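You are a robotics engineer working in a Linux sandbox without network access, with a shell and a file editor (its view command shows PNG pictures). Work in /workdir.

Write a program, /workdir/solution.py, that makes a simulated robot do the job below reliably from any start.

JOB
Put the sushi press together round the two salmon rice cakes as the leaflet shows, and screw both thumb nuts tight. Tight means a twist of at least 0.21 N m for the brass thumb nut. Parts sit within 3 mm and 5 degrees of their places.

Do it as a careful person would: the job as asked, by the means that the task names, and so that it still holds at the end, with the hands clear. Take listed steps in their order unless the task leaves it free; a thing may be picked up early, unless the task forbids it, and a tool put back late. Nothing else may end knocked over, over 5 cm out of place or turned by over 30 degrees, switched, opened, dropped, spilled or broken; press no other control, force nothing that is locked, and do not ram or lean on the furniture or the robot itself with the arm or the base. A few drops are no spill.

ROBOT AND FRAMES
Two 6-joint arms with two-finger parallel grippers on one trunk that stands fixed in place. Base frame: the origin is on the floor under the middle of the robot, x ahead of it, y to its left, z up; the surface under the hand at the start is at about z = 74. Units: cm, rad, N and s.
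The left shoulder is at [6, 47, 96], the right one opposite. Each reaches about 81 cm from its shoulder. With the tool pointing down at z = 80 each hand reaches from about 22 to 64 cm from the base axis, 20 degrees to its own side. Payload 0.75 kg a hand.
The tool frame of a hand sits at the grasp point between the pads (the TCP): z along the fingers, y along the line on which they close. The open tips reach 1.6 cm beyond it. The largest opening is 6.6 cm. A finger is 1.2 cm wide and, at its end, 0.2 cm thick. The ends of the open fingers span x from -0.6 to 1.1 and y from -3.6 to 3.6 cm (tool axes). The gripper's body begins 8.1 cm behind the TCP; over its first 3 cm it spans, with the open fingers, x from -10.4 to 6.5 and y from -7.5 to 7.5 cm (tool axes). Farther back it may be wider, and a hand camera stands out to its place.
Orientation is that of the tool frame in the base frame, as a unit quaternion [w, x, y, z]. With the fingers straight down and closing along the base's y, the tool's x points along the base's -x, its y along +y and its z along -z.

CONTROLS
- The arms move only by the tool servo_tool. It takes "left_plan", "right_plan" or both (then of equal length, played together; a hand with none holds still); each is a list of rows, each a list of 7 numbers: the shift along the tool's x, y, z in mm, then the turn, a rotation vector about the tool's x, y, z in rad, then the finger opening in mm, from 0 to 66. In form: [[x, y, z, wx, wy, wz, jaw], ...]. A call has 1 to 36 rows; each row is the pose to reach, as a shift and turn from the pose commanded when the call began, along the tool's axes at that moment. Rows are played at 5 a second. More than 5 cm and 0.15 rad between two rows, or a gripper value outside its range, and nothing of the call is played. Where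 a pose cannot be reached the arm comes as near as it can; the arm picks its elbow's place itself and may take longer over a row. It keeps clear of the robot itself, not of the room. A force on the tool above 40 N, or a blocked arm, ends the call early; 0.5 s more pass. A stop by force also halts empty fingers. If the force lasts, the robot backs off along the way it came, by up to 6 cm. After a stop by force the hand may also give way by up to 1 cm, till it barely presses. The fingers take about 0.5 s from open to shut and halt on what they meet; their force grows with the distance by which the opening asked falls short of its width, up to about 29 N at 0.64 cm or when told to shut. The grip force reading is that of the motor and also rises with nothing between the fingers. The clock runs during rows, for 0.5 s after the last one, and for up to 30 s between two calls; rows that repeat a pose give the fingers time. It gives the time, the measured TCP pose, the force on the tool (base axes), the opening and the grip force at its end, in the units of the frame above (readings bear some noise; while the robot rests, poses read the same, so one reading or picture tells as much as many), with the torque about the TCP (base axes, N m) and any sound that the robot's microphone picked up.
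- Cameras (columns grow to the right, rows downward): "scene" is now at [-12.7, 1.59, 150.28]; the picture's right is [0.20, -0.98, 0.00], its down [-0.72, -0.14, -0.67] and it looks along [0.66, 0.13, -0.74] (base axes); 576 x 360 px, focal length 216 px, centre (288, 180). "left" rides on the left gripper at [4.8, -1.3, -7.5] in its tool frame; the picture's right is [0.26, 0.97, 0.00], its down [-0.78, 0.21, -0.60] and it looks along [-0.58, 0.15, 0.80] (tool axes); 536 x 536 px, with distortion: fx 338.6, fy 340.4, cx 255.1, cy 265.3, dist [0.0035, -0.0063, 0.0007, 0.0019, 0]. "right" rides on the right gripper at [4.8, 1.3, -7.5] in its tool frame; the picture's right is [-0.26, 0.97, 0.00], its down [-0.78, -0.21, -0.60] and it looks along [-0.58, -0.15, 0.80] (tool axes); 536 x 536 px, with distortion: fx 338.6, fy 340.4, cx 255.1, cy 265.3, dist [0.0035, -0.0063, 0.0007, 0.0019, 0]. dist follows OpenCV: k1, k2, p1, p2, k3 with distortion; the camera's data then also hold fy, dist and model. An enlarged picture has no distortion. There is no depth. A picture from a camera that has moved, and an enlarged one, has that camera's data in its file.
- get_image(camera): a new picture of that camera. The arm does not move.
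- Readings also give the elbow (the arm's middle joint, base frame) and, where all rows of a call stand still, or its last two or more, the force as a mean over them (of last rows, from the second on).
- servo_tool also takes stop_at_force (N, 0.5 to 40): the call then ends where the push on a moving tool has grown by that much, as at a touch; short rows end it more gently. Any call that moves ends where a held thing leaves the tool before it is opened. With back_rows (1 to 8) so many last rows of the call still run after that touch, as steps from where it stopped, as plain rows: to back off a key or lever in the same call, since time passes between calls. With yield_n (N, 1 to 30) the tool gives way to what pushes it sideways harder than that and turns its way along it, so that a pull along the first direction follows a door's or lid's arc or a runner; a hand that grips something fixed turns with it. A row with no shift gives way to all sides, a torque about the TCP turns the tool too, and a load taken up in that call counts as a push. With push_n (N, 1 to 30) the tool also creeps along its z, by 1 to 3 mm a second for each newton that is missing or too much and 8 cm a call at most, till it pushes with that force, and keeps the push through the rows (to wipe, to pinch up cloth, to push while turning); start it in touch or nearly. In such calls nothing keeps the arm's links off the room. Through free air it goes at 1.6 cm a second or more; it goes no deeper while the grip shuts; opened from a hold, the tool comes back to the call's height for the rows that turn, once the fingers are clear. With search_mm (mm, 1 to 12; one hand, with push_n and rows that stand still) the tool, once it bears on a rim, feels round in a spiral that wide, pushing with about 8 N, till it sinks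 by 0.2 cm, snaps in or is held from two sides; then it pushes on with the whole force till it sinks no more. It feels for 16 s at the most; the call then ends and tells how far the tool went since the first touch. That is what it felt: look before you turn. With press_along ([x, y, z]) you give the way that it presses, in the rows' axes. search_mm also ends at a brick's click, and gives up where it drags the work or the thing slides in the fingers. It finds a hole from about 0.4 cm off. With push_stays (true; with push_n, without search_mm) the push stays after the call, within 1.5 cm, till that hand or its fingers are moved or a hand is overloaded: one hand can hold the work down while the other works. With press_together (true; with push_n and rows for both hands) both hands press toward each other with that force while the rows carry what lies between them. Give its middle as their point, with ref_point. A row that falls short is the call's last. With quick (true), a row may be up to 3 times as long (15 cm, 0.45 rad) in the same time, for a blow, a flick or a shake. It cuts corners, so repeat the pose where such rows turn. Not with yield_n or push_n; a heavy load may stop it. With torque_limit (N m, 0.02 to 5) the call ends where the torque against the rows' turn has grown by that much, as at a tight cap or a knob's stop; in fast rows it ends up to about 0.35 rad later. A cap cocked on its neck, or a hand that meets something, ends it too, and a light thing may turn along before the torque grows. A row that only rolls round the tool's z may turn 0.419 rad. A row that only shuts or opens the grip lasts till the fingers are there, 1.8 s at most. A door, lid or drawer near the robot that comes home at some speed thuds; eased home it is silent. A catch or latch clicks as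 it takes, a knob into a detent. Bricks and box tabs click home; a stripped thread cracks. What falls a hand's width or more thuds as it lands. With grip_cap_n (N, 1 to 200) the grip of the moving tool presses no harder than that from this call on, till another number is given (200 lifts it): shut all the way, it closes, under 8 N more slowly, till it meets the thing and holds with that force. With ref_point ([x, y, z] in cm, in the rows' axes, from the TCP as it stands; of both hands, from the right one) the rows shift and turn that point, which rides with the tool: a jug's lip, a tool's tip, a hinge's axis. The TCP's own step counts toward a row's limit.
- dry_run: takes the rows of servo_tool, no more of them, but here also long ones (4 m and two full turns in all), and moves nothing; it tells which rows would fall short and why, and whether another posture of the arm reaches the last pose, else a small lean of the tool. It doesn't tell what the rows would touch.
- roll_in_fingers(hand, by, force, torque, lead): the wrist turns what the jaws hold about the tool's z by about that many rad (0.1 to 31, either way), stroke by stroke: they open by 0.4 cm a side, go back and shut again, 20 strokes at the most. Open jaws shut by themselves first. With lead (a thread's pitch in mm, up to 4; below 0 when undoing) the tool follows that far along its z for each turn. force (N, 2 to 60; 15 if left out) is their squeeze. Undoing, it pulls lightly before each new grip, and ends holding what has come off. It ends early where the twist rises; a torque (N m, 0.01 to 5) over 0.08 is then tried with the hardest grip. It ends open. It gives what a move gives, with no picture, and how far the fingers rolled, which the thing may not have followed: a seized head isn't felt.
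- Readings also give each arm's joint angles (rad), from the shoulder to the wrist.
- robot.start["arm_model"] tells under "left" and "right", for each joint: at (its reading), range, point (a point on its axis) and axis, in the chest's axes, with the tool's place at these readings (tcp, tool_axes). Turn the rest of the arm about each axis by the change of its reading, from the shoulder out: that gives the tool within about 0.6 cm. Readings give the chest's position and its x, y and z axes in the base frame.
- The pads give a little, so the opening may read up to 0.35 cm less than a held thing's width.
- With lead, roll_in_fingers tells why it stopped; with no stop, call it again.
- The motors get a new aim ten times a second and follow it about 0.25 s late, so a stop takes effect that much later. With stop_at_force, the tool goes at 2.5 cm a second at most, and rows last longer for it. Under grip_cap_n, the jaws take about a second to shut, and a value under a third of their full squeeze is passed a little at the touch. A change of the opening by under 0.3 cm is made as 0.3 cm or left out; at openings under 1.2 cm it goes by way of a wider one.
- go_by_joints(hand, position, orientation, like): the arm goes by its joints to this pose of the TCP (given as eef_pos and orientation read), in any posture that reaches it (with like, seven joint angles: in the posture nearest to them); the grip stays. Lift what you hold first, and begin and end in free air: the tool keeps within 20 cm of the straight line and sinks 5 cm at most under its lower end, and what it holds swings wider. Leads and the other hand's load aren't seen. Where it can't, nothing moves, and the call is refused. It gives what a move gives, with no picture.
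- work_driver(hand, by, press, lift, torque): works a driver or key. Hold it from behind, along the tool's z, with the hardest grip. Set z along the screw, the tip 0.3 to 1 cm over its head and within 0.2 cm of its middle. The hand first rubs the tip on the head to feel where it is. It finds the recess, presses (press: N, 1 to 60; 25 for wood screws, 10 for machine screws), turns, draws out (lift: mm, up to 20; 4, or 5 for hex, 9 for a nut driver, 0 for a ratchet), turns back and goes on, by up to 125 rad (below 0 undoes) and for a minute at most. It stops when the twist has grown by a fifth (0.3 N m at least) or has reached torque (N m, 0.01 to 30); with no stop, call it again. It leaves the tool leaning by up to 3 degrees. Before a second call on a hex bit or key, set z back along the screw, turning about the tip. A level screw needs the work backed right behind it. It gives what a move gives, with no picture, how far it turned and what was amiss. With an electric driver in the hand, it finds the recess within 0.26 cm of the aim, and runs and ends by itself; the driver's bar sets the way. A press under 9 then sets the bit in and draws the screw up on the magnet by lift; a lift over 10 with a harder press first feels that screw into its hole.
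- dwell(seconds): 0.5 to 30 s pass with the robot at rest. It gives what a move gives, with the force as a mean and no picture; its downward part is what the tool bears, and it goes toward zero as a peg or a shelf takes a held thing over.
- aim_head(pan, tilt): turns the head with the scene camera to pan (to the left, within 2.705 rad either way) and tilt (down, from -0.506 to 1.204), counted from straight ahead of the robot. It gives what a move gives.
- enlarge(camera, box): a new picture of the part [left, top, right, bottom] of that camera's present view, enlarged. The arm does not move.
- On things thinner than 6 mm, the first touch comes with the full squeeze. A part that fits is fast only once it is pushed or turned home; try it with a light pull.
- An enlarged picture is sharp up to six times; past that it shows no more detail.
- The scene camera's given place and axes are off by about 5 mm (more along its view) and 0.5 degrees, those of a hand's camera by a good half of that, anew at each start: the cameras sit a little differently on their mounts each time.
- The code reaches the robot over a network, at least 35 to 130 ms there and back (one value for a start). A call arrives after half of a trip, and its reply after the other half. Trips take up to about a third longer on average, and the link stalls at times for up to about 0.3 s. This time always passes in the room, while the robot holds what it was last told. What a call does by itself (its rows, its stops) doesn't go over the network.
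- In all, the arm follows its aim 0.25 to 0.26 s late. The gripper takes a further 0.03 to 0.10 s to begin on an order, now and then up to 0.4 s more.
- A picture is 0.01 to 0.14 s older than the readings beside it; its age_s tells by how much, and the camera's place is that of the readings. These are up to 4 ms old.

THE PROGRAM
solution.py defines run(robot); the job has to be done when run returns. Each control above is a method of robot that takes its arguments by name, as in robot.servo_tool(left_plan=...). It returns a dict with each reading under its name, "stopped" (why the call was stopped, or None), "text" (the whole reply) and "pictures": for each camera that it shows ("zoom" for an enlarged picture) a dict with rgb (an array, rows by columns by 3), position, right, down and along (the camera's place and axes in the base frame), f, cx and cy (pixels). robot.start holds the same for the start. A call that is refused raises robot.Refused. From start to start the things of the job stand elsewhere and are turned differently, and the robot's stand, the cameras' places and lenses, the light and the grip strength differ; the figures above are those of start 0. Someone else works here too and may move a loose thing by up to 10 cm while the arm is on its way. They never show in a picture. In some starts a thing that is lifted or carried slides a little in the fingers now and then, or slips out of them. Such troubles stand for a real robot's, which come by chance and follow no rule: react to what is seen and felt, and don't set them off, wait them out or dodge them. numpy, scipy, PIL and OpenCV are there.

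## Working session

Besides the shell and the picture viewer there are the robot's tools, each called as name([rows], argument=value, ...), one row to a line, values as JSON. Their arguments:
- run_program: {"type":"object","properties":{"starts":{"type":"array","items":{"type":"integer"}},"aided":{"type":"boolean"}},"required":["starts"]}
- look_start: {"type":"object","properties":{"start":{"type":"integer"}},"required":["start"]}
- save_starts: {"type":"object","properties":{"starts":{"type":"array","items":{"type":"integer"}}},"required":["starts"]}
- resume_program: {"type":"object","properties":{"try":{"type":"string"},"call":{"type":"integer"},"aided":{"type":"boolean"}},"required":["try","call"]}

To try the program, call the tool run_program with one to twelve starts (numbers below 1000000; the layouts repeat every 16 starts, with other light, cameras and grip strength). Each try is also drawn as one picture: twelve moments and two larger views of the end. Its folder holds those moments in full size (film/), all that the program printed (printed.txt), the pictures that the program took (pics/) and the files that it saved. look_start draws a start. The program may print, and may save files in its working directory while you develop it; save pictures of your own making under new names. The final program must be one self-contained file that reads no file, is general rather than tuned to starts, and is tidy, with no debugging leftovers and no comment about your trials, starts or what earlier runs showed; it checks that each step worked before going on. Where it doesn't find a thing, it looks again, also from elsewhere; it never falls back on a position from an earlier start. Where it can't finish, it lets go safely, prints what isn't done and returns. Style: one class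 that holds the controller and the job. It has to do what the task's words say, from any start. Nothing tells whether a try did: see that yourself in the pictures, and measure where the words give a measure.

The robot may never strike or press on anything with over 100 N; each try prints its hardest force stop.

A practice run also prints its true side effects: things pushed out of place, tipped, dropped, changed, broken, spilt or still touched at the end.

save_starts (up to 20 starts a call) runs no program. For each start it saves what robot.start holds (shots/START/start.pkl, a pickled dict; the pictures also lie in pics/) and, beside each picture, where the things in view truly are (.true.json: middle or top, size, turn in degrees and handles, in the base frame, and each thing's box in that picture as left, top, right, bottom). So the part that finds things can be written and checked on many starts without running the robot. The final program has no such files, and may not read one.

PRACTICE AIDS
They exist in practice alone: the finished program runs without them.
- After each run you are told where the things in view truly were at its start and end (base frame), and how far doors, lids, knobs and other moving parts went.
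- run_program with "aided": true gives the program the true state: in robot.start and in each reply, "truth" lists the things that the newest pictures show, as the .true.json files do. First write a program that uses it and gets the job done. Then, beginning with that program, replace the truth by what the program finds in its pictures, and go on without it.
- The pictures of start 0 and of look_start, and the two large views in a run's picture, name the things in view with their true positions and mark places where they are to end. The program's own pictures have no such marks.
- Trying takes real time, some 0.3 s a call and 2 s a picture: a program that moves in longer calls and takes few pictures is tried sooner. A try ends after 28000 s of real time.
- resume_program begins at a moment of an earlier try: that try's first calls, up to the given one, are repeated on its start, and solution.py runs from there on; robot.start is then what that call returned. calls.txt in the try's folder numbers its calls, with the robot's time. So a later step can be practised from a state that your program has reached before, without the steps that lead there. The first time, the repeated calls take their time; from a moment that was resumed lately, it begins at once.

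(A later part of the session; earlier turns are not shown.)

run_program(starts=[300,301,302,303,304,305,306,307,308,309,310,311], aided=false)

```text
start 300: the program ran to its end; ended at 1997 s after 542 calls; force stops 0; side effects: none; picture: runs/036_start300/film.png
truly, at the start (base frame, cm): sushi press base middle [55.1, 7.8, 80.3], turned -101.0 degrees; long slotted board middle [44.8, 37.5, 76.4], turned -82.0 degrees; salmon rice cake middle [39.1, -15.6, 76.4], turned -102.0 degrees; pressing block middle [53.1, -12.8, 75.8], turned -94.0 degrees; long slotted board middle [52.1, 36.7, 76.4], turned -89.0 degrees; salmon rice cake middle [36.9, -23.3, 76.4], turned -109.0 degrees; pressing block middle [56.7, -24.1, 75.8], turned -82.0 degrees; short slotted board middle [61.7, 40.7, 76.1], turned 16.0 degrees; short slotted board middle [66.3, 33.9, 76.1], turned 15.0 degrees; short slotted board middle [60.8, 27.4, 76.1], turned 10.0 degrees; clamp bar middle [40.5, 5.3, 74.8], turned -99.0 degrees; brass thumb nut middle [66.6, -15.0, 74.8], turned 64.0 degrees; brass thumb nut middle [65.3, -27.3, 74.8], turned 79.0 degrees; blue oblong platter middle [38.0, -19.5, 74.4], turned -106.0 degrees
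truly, at the end (base frame, cm): sushi press base middle [32.7, 5.4, 80.3], turned -91.0 degrees; long slotted board middle [36.0, 5.3, 78.2], turned -91.0 degrees; salmon rice cake middle [32.5, 2.1, 78.0], turned 179.0 degrees; pressing block middle [53.1, -12.8, 75.8], turned -94.0 degrees; long slotted board middle [29.5, 5.5, 78.2], turned -91.0 degrees; salmon rice cake middle [32.7, 8.7, 78.0], turned -91.0 degrees; pressing block middle [56.7, -24.1, 75.8], turned -82.0 degrees; short slotted board middle [61.7, 40.7, 76.1], turned 16.0 degrees; short slotted board middle [66.3, 33.9, 76.1], turned 15.0 degrees; short slotted board middle [60.8, 27.4, 76.1], turned 10.0 degrees; clamp bar middle [45.8, 55.3, 74.8], turned -1.0 degrees; brass thumb nut middle [66.6, -15.0, 74.8], turned 64.0 degrees; brass thumb nut middle [65.3, -27.3, 74.8], turned 79.0 degrees; blue oblong platter middle [38.0, -19.5, 74.4], turned -106.0 degrees
Trouble: the long board is not where it was.
Trouble: a long board is not to be found.
Trouble: a long board is not to be found.
Trouble: a cake is not to be found.
Not done: fitting a cake, fitting a short board, fitting a short board, fitting a short board, fitting a block, fitting a block, fitting a bar, fitting a nut, fitting a nut

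start 301: the program ran to its end; ended at 1828 s after 1269 calls; force stops 0; side effects: none; picture: runs/036_start301/film.png
truly, at the start (base frame, cm): sushi press base middle [58.1, 6.5, 80.3], turned -104.0 degrees; long slotted board middle [33.9, 25.6, 76.4], turned -94.0 degrees; salmon rice cake middle [40.5, -19.4, 76.4], turned -89.0 degrees; pressing block middle [53.0, -16.8, 75.8], turned -82.0 degrees; long slotted board middle [48.0, 32.0, 76.4], turned -65.0 degrees; salmon rice cake middle [40.1, -27.4, 76.4], turned -96.0 degrees; pressing block middle [54.7, -27.5, 75.8], turned -61.0 degrees; short slotted board middle [53.1, 42.9, 76.1], turned -1.0 degrees; short slotted board middle [62.7, 33.8, 76.1], turned 21.0 degrees; short slotted board middle [62.9, 27.9, 76.1], turned 9.0 degrees; clamp bar middle [39.8, 6.4, 74.8], turned -92.0 degrees; brass thumb nut middle [64.3, -14.2, 74.8], turned 120.0 degrees; brass thumb nut middle [62.8, -24.8, 74.8], turned 67.0 degrees; blue oblong platter middle [40.3, -23.4, 74.4], turned -93.0 degrees
truly, at the end (base frame, cm): sushi press base middle [32.5, 1.1, 80.3], turned -91.0 degrees; long slotted board middle [35.7, 1.1, 78.2], turned -91.0 degrees; pressing block middle [32.5, 4.4, 81.4], turned -90.0 degrees; long slotted board middle [29.3, 1.2, 78.2], turned -91.0 degrees; pressing block middle [32.4, -2.1, 81.4], turned -1.0 degrees; short slotted board middle [32.5, 1.2, 78.5], turned -1.0 degrees; short slotted board middle [32.5, 7.6, 78.5], turned -1.0 degrees; short slotted board middle [32.4, -5.3, 78.5], turned -1.0 degrees; clamp bar middle [32.4, 1.2, 84.0], turned -91.0 degrees; brass thumb nut middle [32.6, 12.3, 85.7], turned 123.0 degrees; brass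 thumb nut middle [32.3, -10.1, 85.7], turned 50.0 degrees; blue oblong platter middle [40.3, -23.4, 74.4], turned -93.0 degrees
Trouble: stopped in row 9 (left hand): the held thing left the tool; the commanded pose is now the measured one.
Trouble: stopped in row 3 (left hand): the held thing left the tool; the commanded pose is now the measured one.
Trouble: stopped in row 6 (right hand): the held thing left the tool; the commanded pose is now the measured one.
The press is together, and both nuts are tight.

start 302: the program ran to its end; ended at 1529 s after 1081 calls; force stops 0; side effects: none; picture: runs/036_start302/film.png
truly, at the start (base frame, cm): sushi press base middle [57.4, 5.4, 80.3], turned -101.0 degrees; long slotted board middle [31.2, 23.6, 76.4], turned -122.0 degrees; salmon rice cake middle [43.3, -21.0, 76.4], turned -68.0 degrees; pressing block middle [55.0, -17.1, 75.8], turned -89.0 degrees; long slotted board middle [48.5, 30.0, 76.4], turned -76.0 degrees; salmon rice cake middle [45.8, -28.6, 76.4], turned -75.0 degrees; pressing block middle [56.6, -24.6, 75.8], turned -86.0 degrees; short slotted board middle [51.5, 42.9, 76.1], turned -13.0 degrees; short slotted board middle [58.2, 30.8, 76.1], turned 6.0 degrees; short slotted board middle [59.6, 23.1, 76.1], turned 10.0 degrees; clamp bar middle [39.1, 1.3, 74.8], turned -105.0 degrees; brass thumb nut middle [63.3, -17.7, 74.8], turned 122.0 degrees; brass thumb nut middle [64.0, -25.6, 74.8], turned 103.0 degrees; blue oblong platter middle [44.5, -24.8, 74.4], turned -72.0 degrees
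truly, at the end (base frame, cm): sushi press base middle [30.8, -0.5, 80.3], turned -92.0 degrees; long slotted board middle [34.0, -0.6, 78.2], turned -92.0 degrees; pressing block middle [30.9, 2.6, 81.4], turned -92.0 degrees; long slotted board middle [27.6, -0.4, 78.2], turned -92.0 degrees; pressing block middle [30.7, -3.7, 81.4], turned -92.0 degrees; short slotted board middle [30.8, -0.6, 78.5], turned -2.0 degrees; short slotted board middle [31.0, 5.9, 78.5], turned -2.0 degrees; short slotted board middle [30.6, -6.9, 78.5], turned -2.0 degrees; clamp bar middle [30.7, -0.5, 84.0], turned -92.0 degrees; brass thumb nut middle [31.1, 10.7, 85.7], turned 110.0 degrees; brass thumb nut middle [30.5, -11.7, 85.7], turned 141.0 degrees; blue oblong platter middle [44.5, -24.8, 74.4], turned -72.0 degrees
The press is together, and both nuts are tight.

start 303: the program ran to its end; ended at 1557 s after 1081 calls; force stops 0; side effects: none; picture: runs/036_start303/film.png
truly, at the start (base frame, cm): sushi press base middle [58.2, 4.7, 80.3], turned -103.0 degrees; long slotted board middle [32.0, 27.6, 76.4], turned -61.0 degrees; salmon rice cake middle [45.6, -19.9, 76.4], turned -86.0 degrees; pressing block middle [55.3, -15.4, 75.8], turned -83.0 degrees; long slotted board middle [48.2, 31.3, 76.4], turned -113.0 degrees; salmon rice cake middle [45.6, -27.9, 76.4], turned -93.0 degrees; pressing block middle [54.3, -24.5, 75.8], turned -90.0 degrees; short slotted board middle [60.8, 39.0, 76.1], turned -2.0 degrees; short slotted board middle [67.0, 23.7, 76.1], turned 1.0 degrees; short slotted board middle [59.2, 28.6, 76.1], turned 1.0 degrees; clamp bar middle [43.0, 0.2, 74.8], turned -100.0 degrees; brass thumb nut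 middle [62.5, -13.6, 74.8], turned 119.0 degrees; brass thumb nut middle [62.4, -21.7, 74.8], turned 81.0 degrees; blue oblong platter middle [45.6, -23.9, 74.4], turned -90.0 degrees
truly, at the end (base frame, cm): sushi press base middle [32.2, 0.8, 80.3], turned -91.0 degrees; long slotted board middle [29.0, 0.8, 78.2], turned -91.0 degrees; salmon rice cake middle [32.2, 4.1, 78.0], turned -90.0 degrees; pressing block middle [32.2, 3.9, 81.4], turned -1.0 degrees; long slotted board middle [35.4, 0.7, 78.2], turned 89.0 degrees; pressing block middle [32.1, -2.4, 81.4], turned -90.0 degrees; short slotted board middle [32.1, 0.7, 78.5], turned -1.0 degrees; short slotted board middle [32.0, -5.6, 78.5], turned -1.0 degrees; short slotted board middle [32.2, 7.2, 78.5], turned -1.0 degrees; clamp bar middle [32.1, 0.7, 84.0], turned -91.0 degrees; brass thumb nut middle [32.0, -10.4, 85.7], turned 94.0 degrees; brass thumb nut middle [32.3, 12.0, 85.7], turned 45.0 degrees; blue oblong platter middle [45.6, -23.9, 74.4], turned -90.0 degrees
The press is together, and both nuts are tight.

start 304: the program ran to its end; ended at 1609 s after 1103 calls; force stops 0; side effects: none; picture: runs/036_start304/film.png
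truly, at the start (base frame, cm): sushi press base middle [56.8, 3.0, 80.3], turned -90.0 degrees; long slotted board middle [41.0, 29.4, 76.4], turned -117.0 degrees; salmon rice cake middle [42.7, -20.0, 76.4], turned -61.0 degrees; pressing block middle [55.6, -15.0, 75.8], turned -94.0 degrees; long slotted board middle [51.6, 31.5, 76.4], turned -92.0 degrees; salmon rice cake middle [46.1, -27.3, 76.4], turned -68.0 degrees; pressing block middle [55.6, -26.6, 75.8], turned -86.0 degrees; short slotted board middle [66.2, 41.6, 76.1], turned 10.0 degrees; short slotted board middle [60.9, 33.8, 76.1], turned 13.0 degrees; short slotted board middle [60.8, 28.1, 76.1], turned -3.0 degrees; clamp bar middle [42.5, 5.4, 74.8], turned -104.0 degrees; brass thumb nut middle [62.1, -17.7, 74.8], turned 89.0 degrees; brass thumb nut middle [64.9, -24.7, 74.8], turned 55.0 degrees; blue oblong platter middle [44.4, -23.7, 74.4], turned -65.0 degrees; leaflet middle [81.3, 16.2, 87.3], turned -87.0 degrees
truly, at the end (base frame, cm): sushi press base middle [32.6, 1.4, 80.3], turned -91.0 degrees; long slotted board middle [35.8, 1.3, 78.2], turned 89.0 degrees; pressing block middle [32.7, 4.5, 81.4], turned -89.0 degrees; long slotted board middle [29.4, 1.4, 78.2], turned -91.0 degrees; pressing block middle [32.6, -1.8, 81.4], turned -1.0 degrees; short slotted board middle [32.4, -5.0, 78.5], turned -1.0 degrees; short slotted board middle [32.6, 1.3, 78.5], turned -1.0 degrees; short slotted board middle [32.7, 7.8, 78.5], turned -1.0 degrees; clamp bar middle [32.5, 1.4, 84.0], turned -91.0 degrees; brass thumb nut middle [32.8, 12.6, 85.7], turned 15.0 degrees; brass thumb nut middle [32.4, -9.8, 85.7], turned 62.0 degrees; blue oblong platter middle [44.4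, -23.7, 74.4], turned -65.0 degrees
Trouble: the bar is not where it was.
The press is together, and both nuts are tight.

start 305: the program ran to its end; ended at 1576 s after 1092 calls; force stops 0; side effects: none; picture: runs/036_start305/film.png
truly, at the start (base frame, cm): sushi press base middle [58.4, 5.4, 80.3], turned -86.0 degrees; long slotted board middle [35.8, 29.8, 76.4], turned -53.0 degrees; salmon rice cake middle [41.2, -14.0, 76.4], turned -84.0 degrees; pressing block middle [54.6, -14.6, 75.8], turned -97.0 degrees; long slotted board middle [46.6, 31.5, 76.4], turned -73.0 degrees; salmon rice cake middle [41.5, -22.0, 76.4], turned -91.0 degrees; pressing block middle [55.5, -25.1, 75.8], turned -72.0 degrees; short slotted board middle [57.9, 40.9, 76.1], turned -25.0 degrees; short slotted board middle [58.2, 33.6, 76.1], turned 4.0 degrees; short slotted board middle [57.2, 29.4, 76.1], turned 3.0 degrees; clamp bar middle [42.1, 4.7, 74.8], turned -68.0 degrees; brass thumb nut middle [65.8, -16.2, 74.8], turned 96.0 degrees; brass thumb nut middle [70.0, -26.0, 74.8], turned 69.0 degrees; blue oblong platter middle [41.4, -18.0, 74.4], turned -88.0 degrees
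truly, at the end (base frame, cm): sushi press base middle [34.3, 6.1, 80.3], turned -80.0 degrees; long slotted board middle [31.1, 5.6, 78.2], turned -80.0 degrees; pressing block middle [34.8, 3.0, 81.4], turned -80.0 degrees; long slotted board middle [37.4, 6.7, 78.2], turned -80.0 degrees; pressing block middle [33.6, 9.3, 81.4], turned 10.0 degrees; short slotted board middle [34.2, 6.1, 78.5], turned 10.0 degrees; short slotted board middle [33.1, 12.5, 78.5], turned 10.0 degrees; short slotted board middle [35.4, -0.1, 78.5], turned 10.0 degrees; clamp bar middle [34.3, 6.2, 84.0], turned -80.0 degrees; brass thumb nut middle [32.3, 17.2, 85.7], turned 134.0 degrees; brass thumb nut middle [36.3, -4.9, 85.7], turned 59.0 degrees
Trouble: the nut is not where it was.
The press is together, and both nuts are tight.

start 306: the program ran to its end; ended at 1571 s after 1068 calls; force stops 0; side effects: none; picture: runs/036_start306/film.png
truly, at the start (base frame, cm): sushi press base middle [57.8, 5.5, 80.3], turned -77.0 degrees; long slotted board middle [44.5, 28.2, 76.4], turned -88.0 degrees; salmon rice cake middle [42.2, -16.6, 76.4], turned -104.0 degrees; pressing block middle [55.0, -13.8, 75.8], turned -94.0 degrees; long slotted board middle [49.2, 33.3, 76.4], turned -88.0 degrees; salmon rice cake middle [39.8, -24.2, 76.4], turned -111.0 degrees; pressing block middle [55.9, -24.4, 75.8], turned -93.0 degrees; short slotted board middle [64.6, 41.6, 76.1], turned -5.0 degrees; short slotted board middle [63.9, 36.5, 76.1], turned 2.0 degrees; short slotted board middle [65.6, 23.0, 76.1], turned -2.0 degrees; clamp bar middle [42.4, 3.4, 74.8], turned -99.0 degrees; brass thumb nut middle [62.9, -16.2, 74.8], turned 104.0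 degrees; brass thumb nut middle [62.6, -27.4, 74.8], turned 107.0 degrees; blue oblong platter middle [41.0, -20.4, 74.4], turned -108.0 degrees
truly, at the end (base frame, cm): sushi press base middle [32.0, 3.5, 80.3], turned -90.0 degrees; long slotted board middle [28.8, 3.6, 78.2], turned -90.0 degrees; pressing block middle [32.0, 6.7, 81.4], turned -90.0 degrees; long slotted board middle [35.2, 3.6, 78.2], turned -90.0 degrees; pressing block middle [32.0, 0.4, 81.4], turned -90.0 degrees; short slotted board middle [32.0, 3.5, 78.5], turned 0.0 degrees; short slotted board middle [32.0, 10.0, 78.5], turned 0.0 degrees; short slotted board middle [32.0, -2.8, 78.5], turned 0.0 degrees; clamp bar middle [32.1, 3.6, 84.0], turned -89.0 degrees; brass thumb nut middle [32.0, 14.7, 85.7], turned 51.0 degrees; brass thumb nut middle [32.1, -7.7, 85.7], turned 111.0 degrees; blue oblong platter middle [41.0, -20.4, 74.4], turned -108.0 degrees
The press is together, and both nuts are tight.

start 307: the program ran to its end; ended at 1564 s after 1125 calls; force stops 0; side effects: none; picture: runs/036_start307/film.png
truly, at the start (base frame, cm): sushi press base middle [57.3, 5.1, 80.3], turned -90.0 degrees; long slotted board middle [39.6, 26.5, 76.4], turned -83.0 degrees; salmon rice cake middle [38.2, -19.2, 76.4], turned -56.0 degrees; pressing block middle [55.0, -15.8, 75.8], turned -74.0 degrees; long slotted board middle [48.7, 34.1, 76.4], turned -108.0 degrees; salmon rice cake middle [42.1, -26.2, 76.4], turned -63.0 degrees; pressing block middle [54.6, -28.1, 75.8], turned -68.0 degrees; short slotted board middle [64.4, 42.3, 76.1], turned 20.0 degrees; short slotted board middle [67.4, 31.2, 76.1], turned 6.0 degrees; short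 slotted board middle [54.1, 21.4, 76.1], turned 5.0 degrees; clamp bar middle [43.6, 2.1, 74.8], turned -71.0 degrees; brass thumb nut middle [62.9, -17.9, 74.8], turned 113.0 degrees; brass thumb nut middle [64.4, -23.2, 74.8], turned 85.0 degrees; blue oblong platter middle [40.2, -22.7, 74.4], turned -60.0 degrees
truly, at the end (base frame, cm): sushi press base middle [31.8, 1.7, 80.3], turned -91.0 degrees; long slotted board middle [28.6, 1.8, 78.2], turned -91.0 degrees; pressing block middle [31.9, 5.0, 81.4], turned -1.0 degrees; long slotted board middle [35.0, 1.7, 78.2], turned 89.0 degrees; pressing block middle [31.7, -1.5, 81.4], turned -1.0 degrees; short slotted board middle [31.9, 8.1, 78.5], turned -1.0 degrees; short slotted board middle [31.7, -4.6, 78.5], turned -1.0 degrees; short slotted board middle [31.8, 1.7, 78.5], turned -1.0 degrees; clamp bar middle [31.8, 1.7, 84.0], turned -91.0 degrees; brass thumb nut middle [31.9, 12.9, 85.7], turned -176.0 degrees; brass thumb nut middle [31.6, -9.5, 85.7], turned 54.0 degrees; blue oblong platter middle [40.2, -22.7, 74.4], turned -60.0 degrees
Trouble: the nut is not where it was.
The press is together, and both nuts are tight.

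start 308: the program ran to its end; ended at 1599 s after 1078 calls; force stops 0; side effects: none; picture: runs/036_start308/film.png
truly, at the start (base frame, cm): sushi press base middle [56.0, 5.7, 80.3], turned -74.0 degrees; long slotted board middle [43.8, 34.4, 76.4], turned -78.0 degrees; salmon rice cake middle [46.5, -18.9, 76.4], turned -82.0 degrees; pressing block middle [55.9, -14.7, 75.8], turned -104.0 degrees; long slotted board middle [50.6, 31.2, 76.4], turned -86.0 degrees; salmon rice cake middle [47.1, -26.9, 76.4], turned -89.0 degrees; pressing block middle [57.9, -27.0, 75.8], turned -115.0 degrees; short slotted board middle [61.7, 38.1, 76.1], turned -15.0 degrees; short slotted board middle [65.1, 31.9, 76.1], turned 19.0 degrees; short slotted board middle [61.3, 24.6, 76.1], turned 14.0 degrees; clamp bar middle [40.2, 8.6, 74.8], turned -81.0 degrees; brass thumb nut middle [64.4, -13.8, 74.8], turned 68.0 degrees; brass thumb nut middle [64.6, -22.3, 74.8], turned 76.0 degrees; blue oblong platter middle [46.8, -22.9, 74.4], turned -86.0 degrees
truly, at the end (base frame, cm): sushi press base middle [30.9, 1.0, 80.3], turned -91.0 degrees; long slotted board middle [27.7, 1.0, 78.2], turned -91.0 degrees; pressing block middle [30.9, 4.0, 81.4], turned -91.0 degrees; long slotted board middle [34.1, 0.9, 78.2], turned -91.0 degrees; pressing block middle [30.8, -2.2, 81.4], turned -90.0 degrees; short slotted board middle [30.9, 0.9, 78.5], turned -1.0 degrees; short slotted board middle [30.8, -5.4, 78.5], turned -1.0 degrees; short slotted board middle [31.0, 7.4, 78.5], turned -1.0 degrees; clamp bar middle [30.9, 1.0, 84.0], turned -91.0 degrees; brass thumb nut middle [30.8, -10.2, 85.7], turned 96.0 degrees; brass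 thumb nut middle [31.0, 12.2, 85.7], turned 102.0 degrees; blue oblong platter middle [46.8, -22.9, 74.4], turned -86.0 degrees
The press is together, and both nuts are tight.

start 309: the program ran to its end; ended at 1585 s after 1099 calls; force stops 0; side effects: none; picture: runs/036_start309/film.png
truly, at the start (base frame, cm): sushi press base middle [55.8, 4.6, 80.3], turned -85.0 degrees; long slotted board middle [37.1, 33.7, 76.4], turned -102.0 degrees; salmon rice cake middle [43.7, -21.4, 76.4], turned -72.0 degrees; pressing block middle [56.2, -14.3, 75.8], turned -82.0 degrees; long slotted board middle [48.7, 32.0, 76.4], turned -102.0 degrees; salmon rice cake middle [45.6, -29.1, 76.4], turned -79.0 degrees; pressing block middle [58.0, -28.2, 75.8], turned -97.0 degrees; short slotted board middle [63.5, 42.0, 76.1], turned 34.0 degrees; short slotted board middle [69.3, 34.2, 76.1], turned 5.0 degrees; short slotted board middle [60.0, 24.1, 76.1], turned 30.0 degrees; clamp bar middle [39.9, 8.9, 74.8], turned -76.0 degrees; brass thumb nut middle [62.3, -16.0, 74.8], turned 101.0 degrees; brass thumb nut middle [67.6, -23.1, 74.8], turned 63.0 degrees
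truly, at the end (base frame, cm): sushi press base middle [32.0, 0.2, 80.3], turned -91.0 degrees; long slotted board middle [28.8, 0.3, 78.2], turned -91.0 degrees; pressing block middle [32.1, 3.3, 81.4], turned -91.0 degrees; long slotted board middle [35.2, 0.2, 78.2], turned -91.0 degrees; pressing block middle [31.8, -3.0, 81.4], turned -91.0 degrees; short slotted board middle [32.0, 0.2, 78.5], turned -1.0 degrees; short slotted board middle [31.8, -6.1, 78.5], turned -1.0 degrees; short slotted board middle [32.1, 6.7, 78.5], turned -1.0 degrees; clamp bar middle [32.0, 0.1, 84.0], turned -91.0 degrees; brass thumb nut middle [32.3, 11.4, 85.7], turned 94.0 degrees; brass thumb nut middle [31.7, -11.0, 85.7], turned 83.0 degrees; blue oblong platter middle [44.6, -25.2, 74.4], turned -76.0 degrees
The press is together, and both nuts are tight.

start 310: the program ran to its end; ended at 1552 s after 1089 calls; force stops 0; side effects: none; picture: runs/036_start310/film.png
truly, at the start (base frame, cm): sushi press base middle [57.4, 5.8, 80.3], turned -84.0 degrees; long slotted board middle [41.0, 31.6, 76.4], turned -66.0 degrees; salmon rice cake middle [35.1, -14.6, 76.4], turned -97.0 degrees; pressing block middle [46.0, -16.8, 75.8], turned -125.0 degrees; long slotted board middle [50.1, 33.5, 76.4], turned -83.0 degrees; salmon rice cake middle [33.6, -22.4, 76.4], turned -104.0 degrees; pressing block middle [55.2, -22.4, 75.8], turned -104.0 degrees; short slotted board middle [65.9, 39.6, 76.1], turned 4.0 degrees; short slotted board middle [65.3, 31.6, 76.1], turned -15.0 degrees; short slotted board middle [59.2, 25.7, 76.1], turned 15.0 degrees; clamp bar middle [40.7, 5.0, 74.8], turned -72.0 degrees; brass thumb nut middle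 [62.1, -19.2, 74.8], turned 93.0 degrees; brass thumb nut middle [61.9, -26.3, 74.8], turned 92.0 degrees; blue oblong platter middle [34.4, -18.5, 74.4], turned -101.0 degrees
truly, at the end (base frame, cm): sushi press base middle [33.4, 6.1, 80.3], turned -79.0 degrees; long slotted board middle [30.3, 5.4, 78.2], turned -79.0 degrees; pressing block middle [34.0, 2.9, 81.4], turned -79.0 degrees; long slotted board middle [36.6, 6.7, 78.2], turned -79.0 degrees; pressing block middle [32.8, 9.1, 81.4], turned -79.0 degrees; short slotted board middle [32.1, 12.3, 78.5], turned 12.0 degrees; short slotted board middle [34.7, -0.2, 78.5], turned 11.0 degrees; short slotted board middle [33.4, 6.0, 78.5], turned 11.0 degrees; clamp bar middle [33.3, 6.2, 84.0], turned -79.0 degrees; brass thumb nut middle [31.2, 17.1, 85.7], turned 168.0 degrees; brass thumb nut middle [35.7, -4.9, 85.7], turned 64.0 degrees; blue oblong platter middle [34.4, -18.5, 74.4], turned -101.0 degrees
The press is together, and both nuts are tight.

start 311: the program ran to its end; ended at 1664 s after 1126 calls; force stops 0; side effects: none; picture: runs/036_start311/film.png
truly, at the start (base frame, cm): sushi press base middle [53.2, 4.8, 80.3], turned -89.0 degrees; long slotted board middle [35.6, 30.7, 76.4], turned -124.0 degrees; salmon rice cake middle [39.8, -16.1, 76.4], turned -91.0 degrees; pressing block middle [54.4, -15.2, 75.8], turned -87.0 degrees; long slotted board middle [49.3, 32.9, 76.4], turned -90.0 degrees; salmon rice cake middle [39.1, -24.0, 76.4], turned -98.0 degrees; pressing block middle [58.5, -25.4, 75.8], turned -96.0 degrees; short slotted board middle [72.4, 35.6, 76.1], turned -36.0 degrees; short slotted board middle [57.8, 37.4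, 76.1], turned -20.0 degrees; short slotted board middle [61.4, 24.2, 76.1], turned 17.0 degrees; clamp bar middle [42.0, 4.9, 74.8], turned -95.0 degrees; brass thumb nut middle [63.6, -13.5, 74.8], turned 114.0 degrees; brass thumb nut middle [64.8, -24.6, 74.8], turned 111.0 degrees; blue oblong platter middle [39.4, -20.0, 74.4], turned -95.0 degrees
truly, at the end (base frame, cm): sushi press base middle [31.3, 4.1, 80.3], turned -89.0 degrees; long slotted board middle [34.4, 4.2, 78.2], turned 91.0 degrees; pressing block middle [31.2, 7.3, 81.4], turned -89.0 degrees; long slotted board middle [28.0, 4.1, 78.2], turned -89.0 degrees; pressing block middle [31.3, 0.9, 81.4], turned -89.0 degrees; short slotted board middle [31.3, -2.3, 78.5], turned 1.0 degrees; short slotted board middle [31.2, 4.1, 78.5], turned 1.0 degrees; short slotted board middle [31.1, 10.6, 78.5], turned 1.0 degrees; clamp bar middle [31.2, 4.1, 84.0], turned -89.0 degrees; brass thumb nut middle [31.4, -7.1, 85.7], turned 173.0 degrees; brass thumb nut middle [31.1, 15.3, 85.7], turned 124.0 degrees; blue oblong platter middle [39.4, -20.0, 74.4], turned -95.0 degrees
The press is together, and both nuts are tight.
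```

View /workdir/runs/036_start300/film.png

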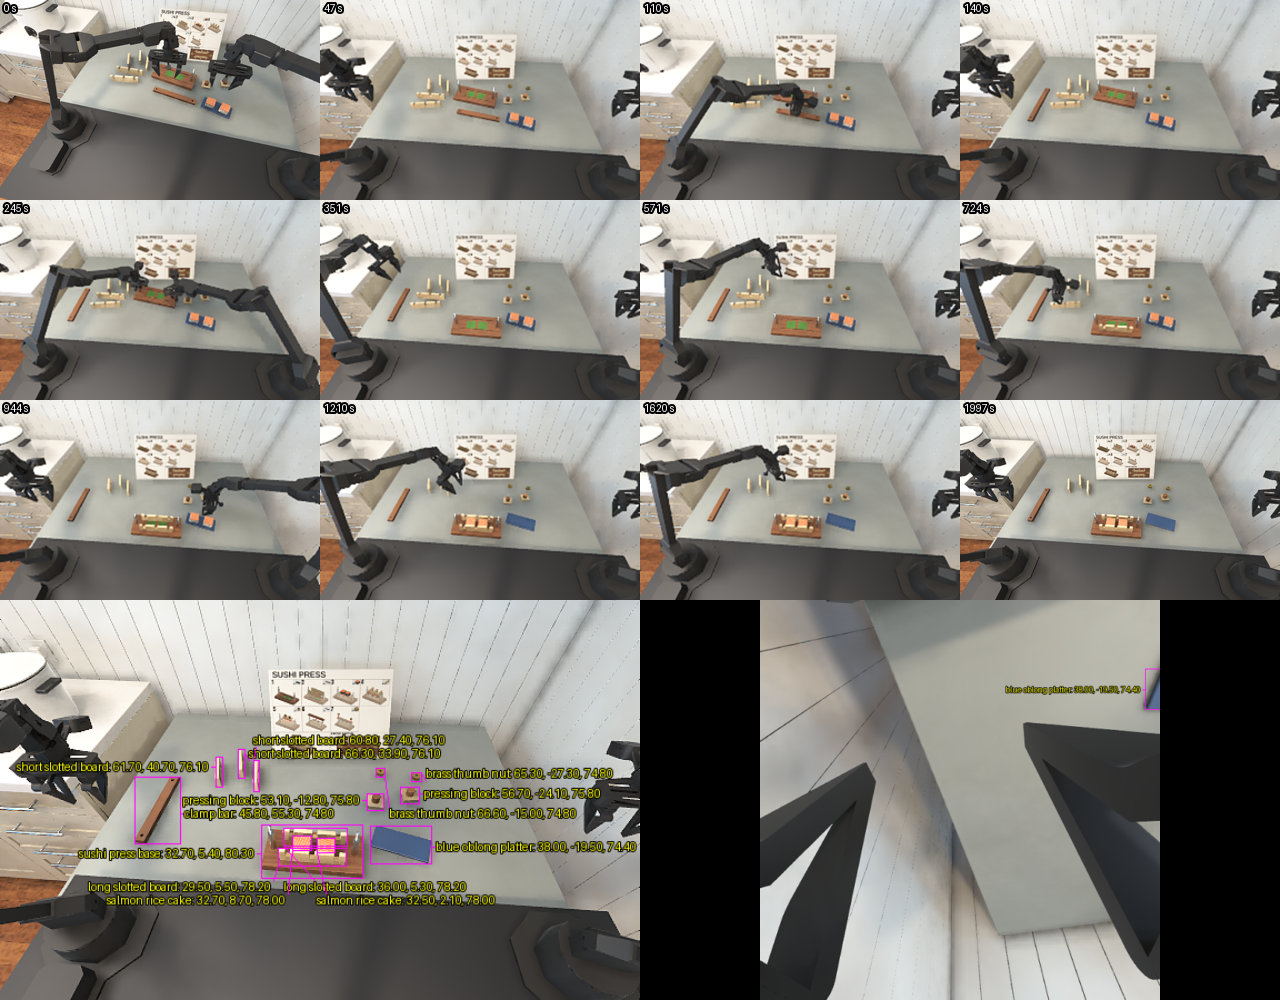

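```bash
cd /workdir; ls runs/036_start300; ls runs/036_start300/pics | wc -l; cat runs/036_start300/printed.txt; awk '{print}' runs/036_start300/calls.txt | head -5; echo
```

```text
calls.txt
film
film.png
pics
printed.txt
solution.py
434
Trouble: the long board is not where it was.
Trouble: a long board is not to be found.
Trouble: a long board is not to be found.
Trouble: a cake is not to be found.
Not done: fitting a cake, fitting a short board, fitting a short board, fitting a short board, fitting a block, fitting a block, fitting a bar, fitting a nut, fitting a nut
1 2.1 s go_by_joints
2 4.2 s go_by_joints
3 5.5 s aim_head
4 5.6 s get_image
5 5.8 s get_image
```

```bash
cd /workdir; cat dev/res.sh; cat dev/nt.sh; cat dev/rep.sh; sed -n 120,200p dev/devjob.py; ls runs/036_start300/pics | grep png | awk -F_ '{printf "%s_%s ", $1, substr($2,1,1)}'; echo; grep -v "servo_tool" runs/036_start300/calls.txt | awk '{printf "%s:%d:%s ", $1,$2,substr($4,1,5)}' | fold -w 220
```

```text
#!/bin/bash
# res.sh RUN N : solution.py resumes from snapshot N of RUN;  res.sh : plain dev run
if [ -z "$1" ]; then printf "import sys; sys.path.insert(0,'/workdir/dev')\nfrom devjob import run\n" > /workdir/solution.py
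else printf "import sys; sys.path.insert(0,'/workdir/dev')\nimport devjob\ndef run(robot): devjob.resume('$1',$2)(robot)\n" > /workdir/solution.py; fi
#!/bin/bash
# nt.sh RUNDIRPREFIX [pattern]: notes without moves
cat /workdir/runs/$1*/notes.txt | grep -v "${2:-   mv\|>> lower\|>> take\|>> line_up\|^  }" | sed 's/ t=[0-9]* w=[0-9]*//; s/np.float64//g; s/  */ /g; s/\([0-9]\.[0-9][0-9]\)[0-9][0-9]*/\1/g' | cut -c1-190
#!/bin/bash
# rep.sh NNN: summary of each try of a run
for d in /workdir/runs/$1*; do echo "== $(basename $d) $(tail -1 $d/notes.txt) $(tail -1 $d/printed.txt | cut -c1-80)"; grep "TROUBLE\|TILTED\|TEXT\|EXC\|REFUSED\|Error" $d/notes.txt | grep -v "TEXT [a-z_]* \(left\|right\) joints allow[^|]*\(|[^|]*joints allow[^|]*\)\?$" | sed 's/ t=[0-9]* w=[0-9]*//; s/| \(left\|right\) joints allow[^|]*//g' | cut -c1-${2:-230}; done
    b,pics,truth,after=pickle.load(open(f'/workdir/runs/{run}/snap/{n}.pkl','rb')); st,name,a,k=loads(b)
    j=Dev.__new__(Dev); j.f=io.StringIO() if quiet else sys.stdout; j.setup(); vars(j).update(st); j.feed=pics; j.n=n; j.out='/tmp/ov'; os.makedirs(j.out,exist_ok=True)
    j.robot=Record(start=pickle.load(open(f'/workdir/runs/{run}/start.pkl','rb'))); j.truth=truth
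    j.part=a[1] if len(a)>1 else None
    getattr(j,name)(*a,**k); return j
def run(robot,script=None):
    j=Dev(robot)
    try: (script or Dev.run)(j)
    except BaseException as e:
        j.note('EXC',traceback.format_exc()); print('EXC',repr(e))
    finally:
        j.note('end'); pickle.dump(j.steps,open('steps.pkl','wb'))
def resume(run_,n,then=lambda j:j.work()):
    def script(j): j.load_state(run_,n); then(j)
    def go(robot):
        robot.start=pickle.load(open(f'/workdir/runs/{run_}/start.pkl','rb')); run(robot,script)
    return go
if __name__=='__main__':
    import glob
    r=glob.glob(f'/workdir/runs/{int(sys.argv[1]):03d}_*')[0].split('/')[-1]
    for n in sys.argv[2:]: replay(r,int(n))
000_l 000_r 000_s 005_s 006_l 007_r 008_z 009_z 010_z 011_z 014_l 015_l 021_l 022_l 028_l 030_l 038_l 039_z 045_l 046_z 067_z 068_z 069_z 070_z 073_l 074_l 079_l 081_l 084_r 087_r 113_z 114_z 115_z 116_z 119_l 120_l 125_l 126_l 131_l 132_l 133_z 140_z 141_z 142_z 143_z 146_l 147_l 152_l 153_l 158_l 159_l 164_l 165_l 170_l 171_l 176_l 178_l 185_l 186_z 191_l 192_z 193_z 198_l 199_z 200_z 207_l 208_z 209_z 216_l 217_z 218_z 223_z 224_z 225_z 226_z 228_l 229_l 230_z 233_l 240_l 241_z 245_l 246_z 247_z 250_l 251_z 252_z 258_l 259_z 260_z 268_l 269_z 270_z 275_z 276_z 277_z 278_z 281_l 282_l 286_l 287_l 292_l 293_l 298_r 300_r 306_r 307_z 311_r 312_z 313_z 316_r 317_z 318_z 323_r 324_z 325_z 335_r 336_z 337_z 339_r 340_z 341_z 349_r 350_z 351_z 356_z 357_z 358_z 359_z 361_r 363_r 370_r 371_z 375_r 376_z 377_z 386_r 387_z 388_z 390_r 391_z 392_z 401_r 402_z 403_z 406_r 407_z 408_z 415_r 416_z 417_z 423_z 424_z 425_z 426_z 429_l 430_l 434_l 435_l 440_l 441_l 445_l 446_l 451_l 452_l 456_l 457_l 461_r 462_r 467_r 468_r 473_z 474_z 475_z 476_z 479_l 480_l 484_l 485_l 490_l 491_l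 495_l 496_l 501_l 502_l 506_l 507_l 511_l 512_l 516_r 517_r 522_r 523_r 528_z 529_z 530_z 531_z 534_l 535_l 539_l 540_l 544_l 545_l 549_l 550_l 555_l 556_l 560_l 561_l 565_l 566_l 570_l 571_l 575_r 576_r 580_r 581_r 
1:2:go_by 2:4:go_by 3:5:aim_h 4:5:get_i 5:5:get_i 6:6:get_i 7:6:enlar 8:6:enlar 9:6:enlar 10:6:enlar 12:41:get_i 13:42:get_i 15:47:go_by 17:80:get_i 18:80:get_i 20:86:go_by 22:97:get_i 24:99:get_i 31:107:get_i 32:108:enl
ar 36:120:get_i 37:120:enlar 54:141:go_by 55:141:enlar 56:141:enlar 57:141:enlar 58:141:enlar 60:177:get_i 61:177:get_i 63:183:go_by 65:219:get_i 67:221:get_i 70:229:get_i 72:231:get_i 92:265:go_by 94:273:go_by 95:273:en
lar 96:273:enlar 97:273:enlar 98:273:enlar 100:309:get_i 101:309:get_i 103:315:go_by 105:351:get_i 106:351:get_i 108:357:go_by 110:393:get_i 111:393:get_i 112:393:enlar 118:407:go_by 119:407:enlar 120:407:enlar 121:407:e
nlar 122:407:enlar 124:442:get_i 125:442:get_i 127:449:go_by 129:485:get_i 130:485:get_i 132:491:go_by 134:528:get_i 135:528:get_i 137:535:go_by 139:571:get_i 140:571:get_i 142:577:go_by 144:612:get_i 145:612:get_i 147:6
17:go_by 149:653:get_i 151:655:get_i 158:663:get_i 159:663:enlar 164:680:get_i 165:681:enlar 166:681:enlar 171:685:get_i 172:685:enlar 173:685:enlar 179:690:get_i 180:690:enlar 181:690:enlar 188:698:get_i 189:698:enlar 1
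90:699:enlar 192:707:go_by 194:715:go_by 195:715:enlar 196:715:enlar 197:715:enlar 198:715:enlar 200:722:get_i 201:722:get_i 202:722:enlar 204:724:get_i 211:732:get_i 212:733:enlar 216:748:get_i 217:748:enlar 218:748:enl
ar 221:750:get_i 222:751:enlar 223:751:enlar 229:755:get_i 230:756:enlar 231:756:enlar 238:764:get_i 239:765:enlar 240:765:enlar 242:773:go_by 244:780:go_by 245:780:enlar 246:780:enlar 247:781:enlar 248:781:enlar 250:817
:get_i 251:817:get_i 253:823:go_by 255:860:get_i 256:860:get_i 258:867:go_by 260:902:get_i 261:902:get_i 263:908:go_by 265:943:get_i 267:945:get_i 273:954:get_i 274:954:enlar 278:968:get_i 279:968:enlar 280:968:enlar 283
:971:get_i 284:971:enlar 285:971:enlar 290:975:get_i 291:975:enlar 292:975:enlar 302:983:get_i 303:984:enlar 304:984:enlar 306:985:get_i 307:985:enlar 308:985:enlar 315:994:get_i 316:994:enlar 317:994:enlar 319:1000:go_b
y 321:1009:go_by 322:1009:enlar 323:1009:enlar 324:1009:enlar 325:1009:enlar 327:1016:get_i 329:1018:get_i 336:1028:get_i 337:1028:enlar 341:1041:get_i 342:1041:enlar 343:1042:enlar 351:1048:get_i 352:1048:enlar 353:1049
:enlar 355:1050:get_i 356:1050:enlar 357:1050:enlar 366:1057:get_i 367:1058:enlar 368:1058:enlar 371:1060:get_i 372:1060:enlar 373:1060:enlar 380:1069:get_i 381:1070:enlar 382:1070:enlar 384:1077:go_by 387:1086:go_by 388
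:1086:enlar 389:1087:enlar 390:1087:enlar 391:1087:enlar 393:1123:get_i 394:1123:get_i 396:1130:go_by 398:1166:get_i 399:1167:get_i 401:1174:go_by 403:1210:get_i 404:1210:get_i 406:1218:go_by 408:1253:get_i 409:1253:get_
i 411:1259:go_by 413:1294:get_i 414:1294:get_i 416:1299:go_by 418:1333:get_i 419:1333:get_i 421:1338:go_by 423:1343:get_i 424:1343:get_i 426:1349:go_by 428:1373:get_i 429:1373:get_i 431:1378:go_by 434:1412:enlar 435:1412
:enlar 436:1412:enlar 437:1412:enlar 439:1448:get_i 440:1448:get_i 442:1455:go_by 444:1491:get_i 445:1491:get_i 447:1497:go_by 449:1533:get_i 450:1533:get_i 452:1541:go_by 454:1577:get_i 455:1577:get_i 457:1585:go_by 459
:1620:get_i 460:1620:get_i 462:1627:go_by 464:1661:get_i 465:1661:get_i 467:1667:go_by 469:1691:get_i 470:1691:get_i 472:1696:go_by 474:1701:get_i 475:1701:get_i 477:1706:go_by 479:1741:get_i 480:1741:get_i 482:1746:go_b
y 485:1779:enlar 486:1779:enlar 487:1779:enlar 488:1780:enlar 490:1815:get_i 491:1815:get_i 493:1822:go_by 495:1858:get_i 496:1858:get_i 498:1865:go_by 500:1876:get_i 501:1877:get_i 503:1884:go_by 505:1896:get_i 506:1896
:get_i 508:1903:go_by 510:1914:get_i 511:1915:get_i 513:1921:go_by 515:1933:get_i 516:1933:get_i 518:1939:go_by 520:1944:get_i 521:1945:get_i 523:1950:go_by 525:1956:get_i 526:1957:get_i 528:1962:go_by 530:1968:get_i 531
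:1968:get_i 533:1974:go_by 535:1983:get_i 536:1984:get_i 538:1990:go_by 
```

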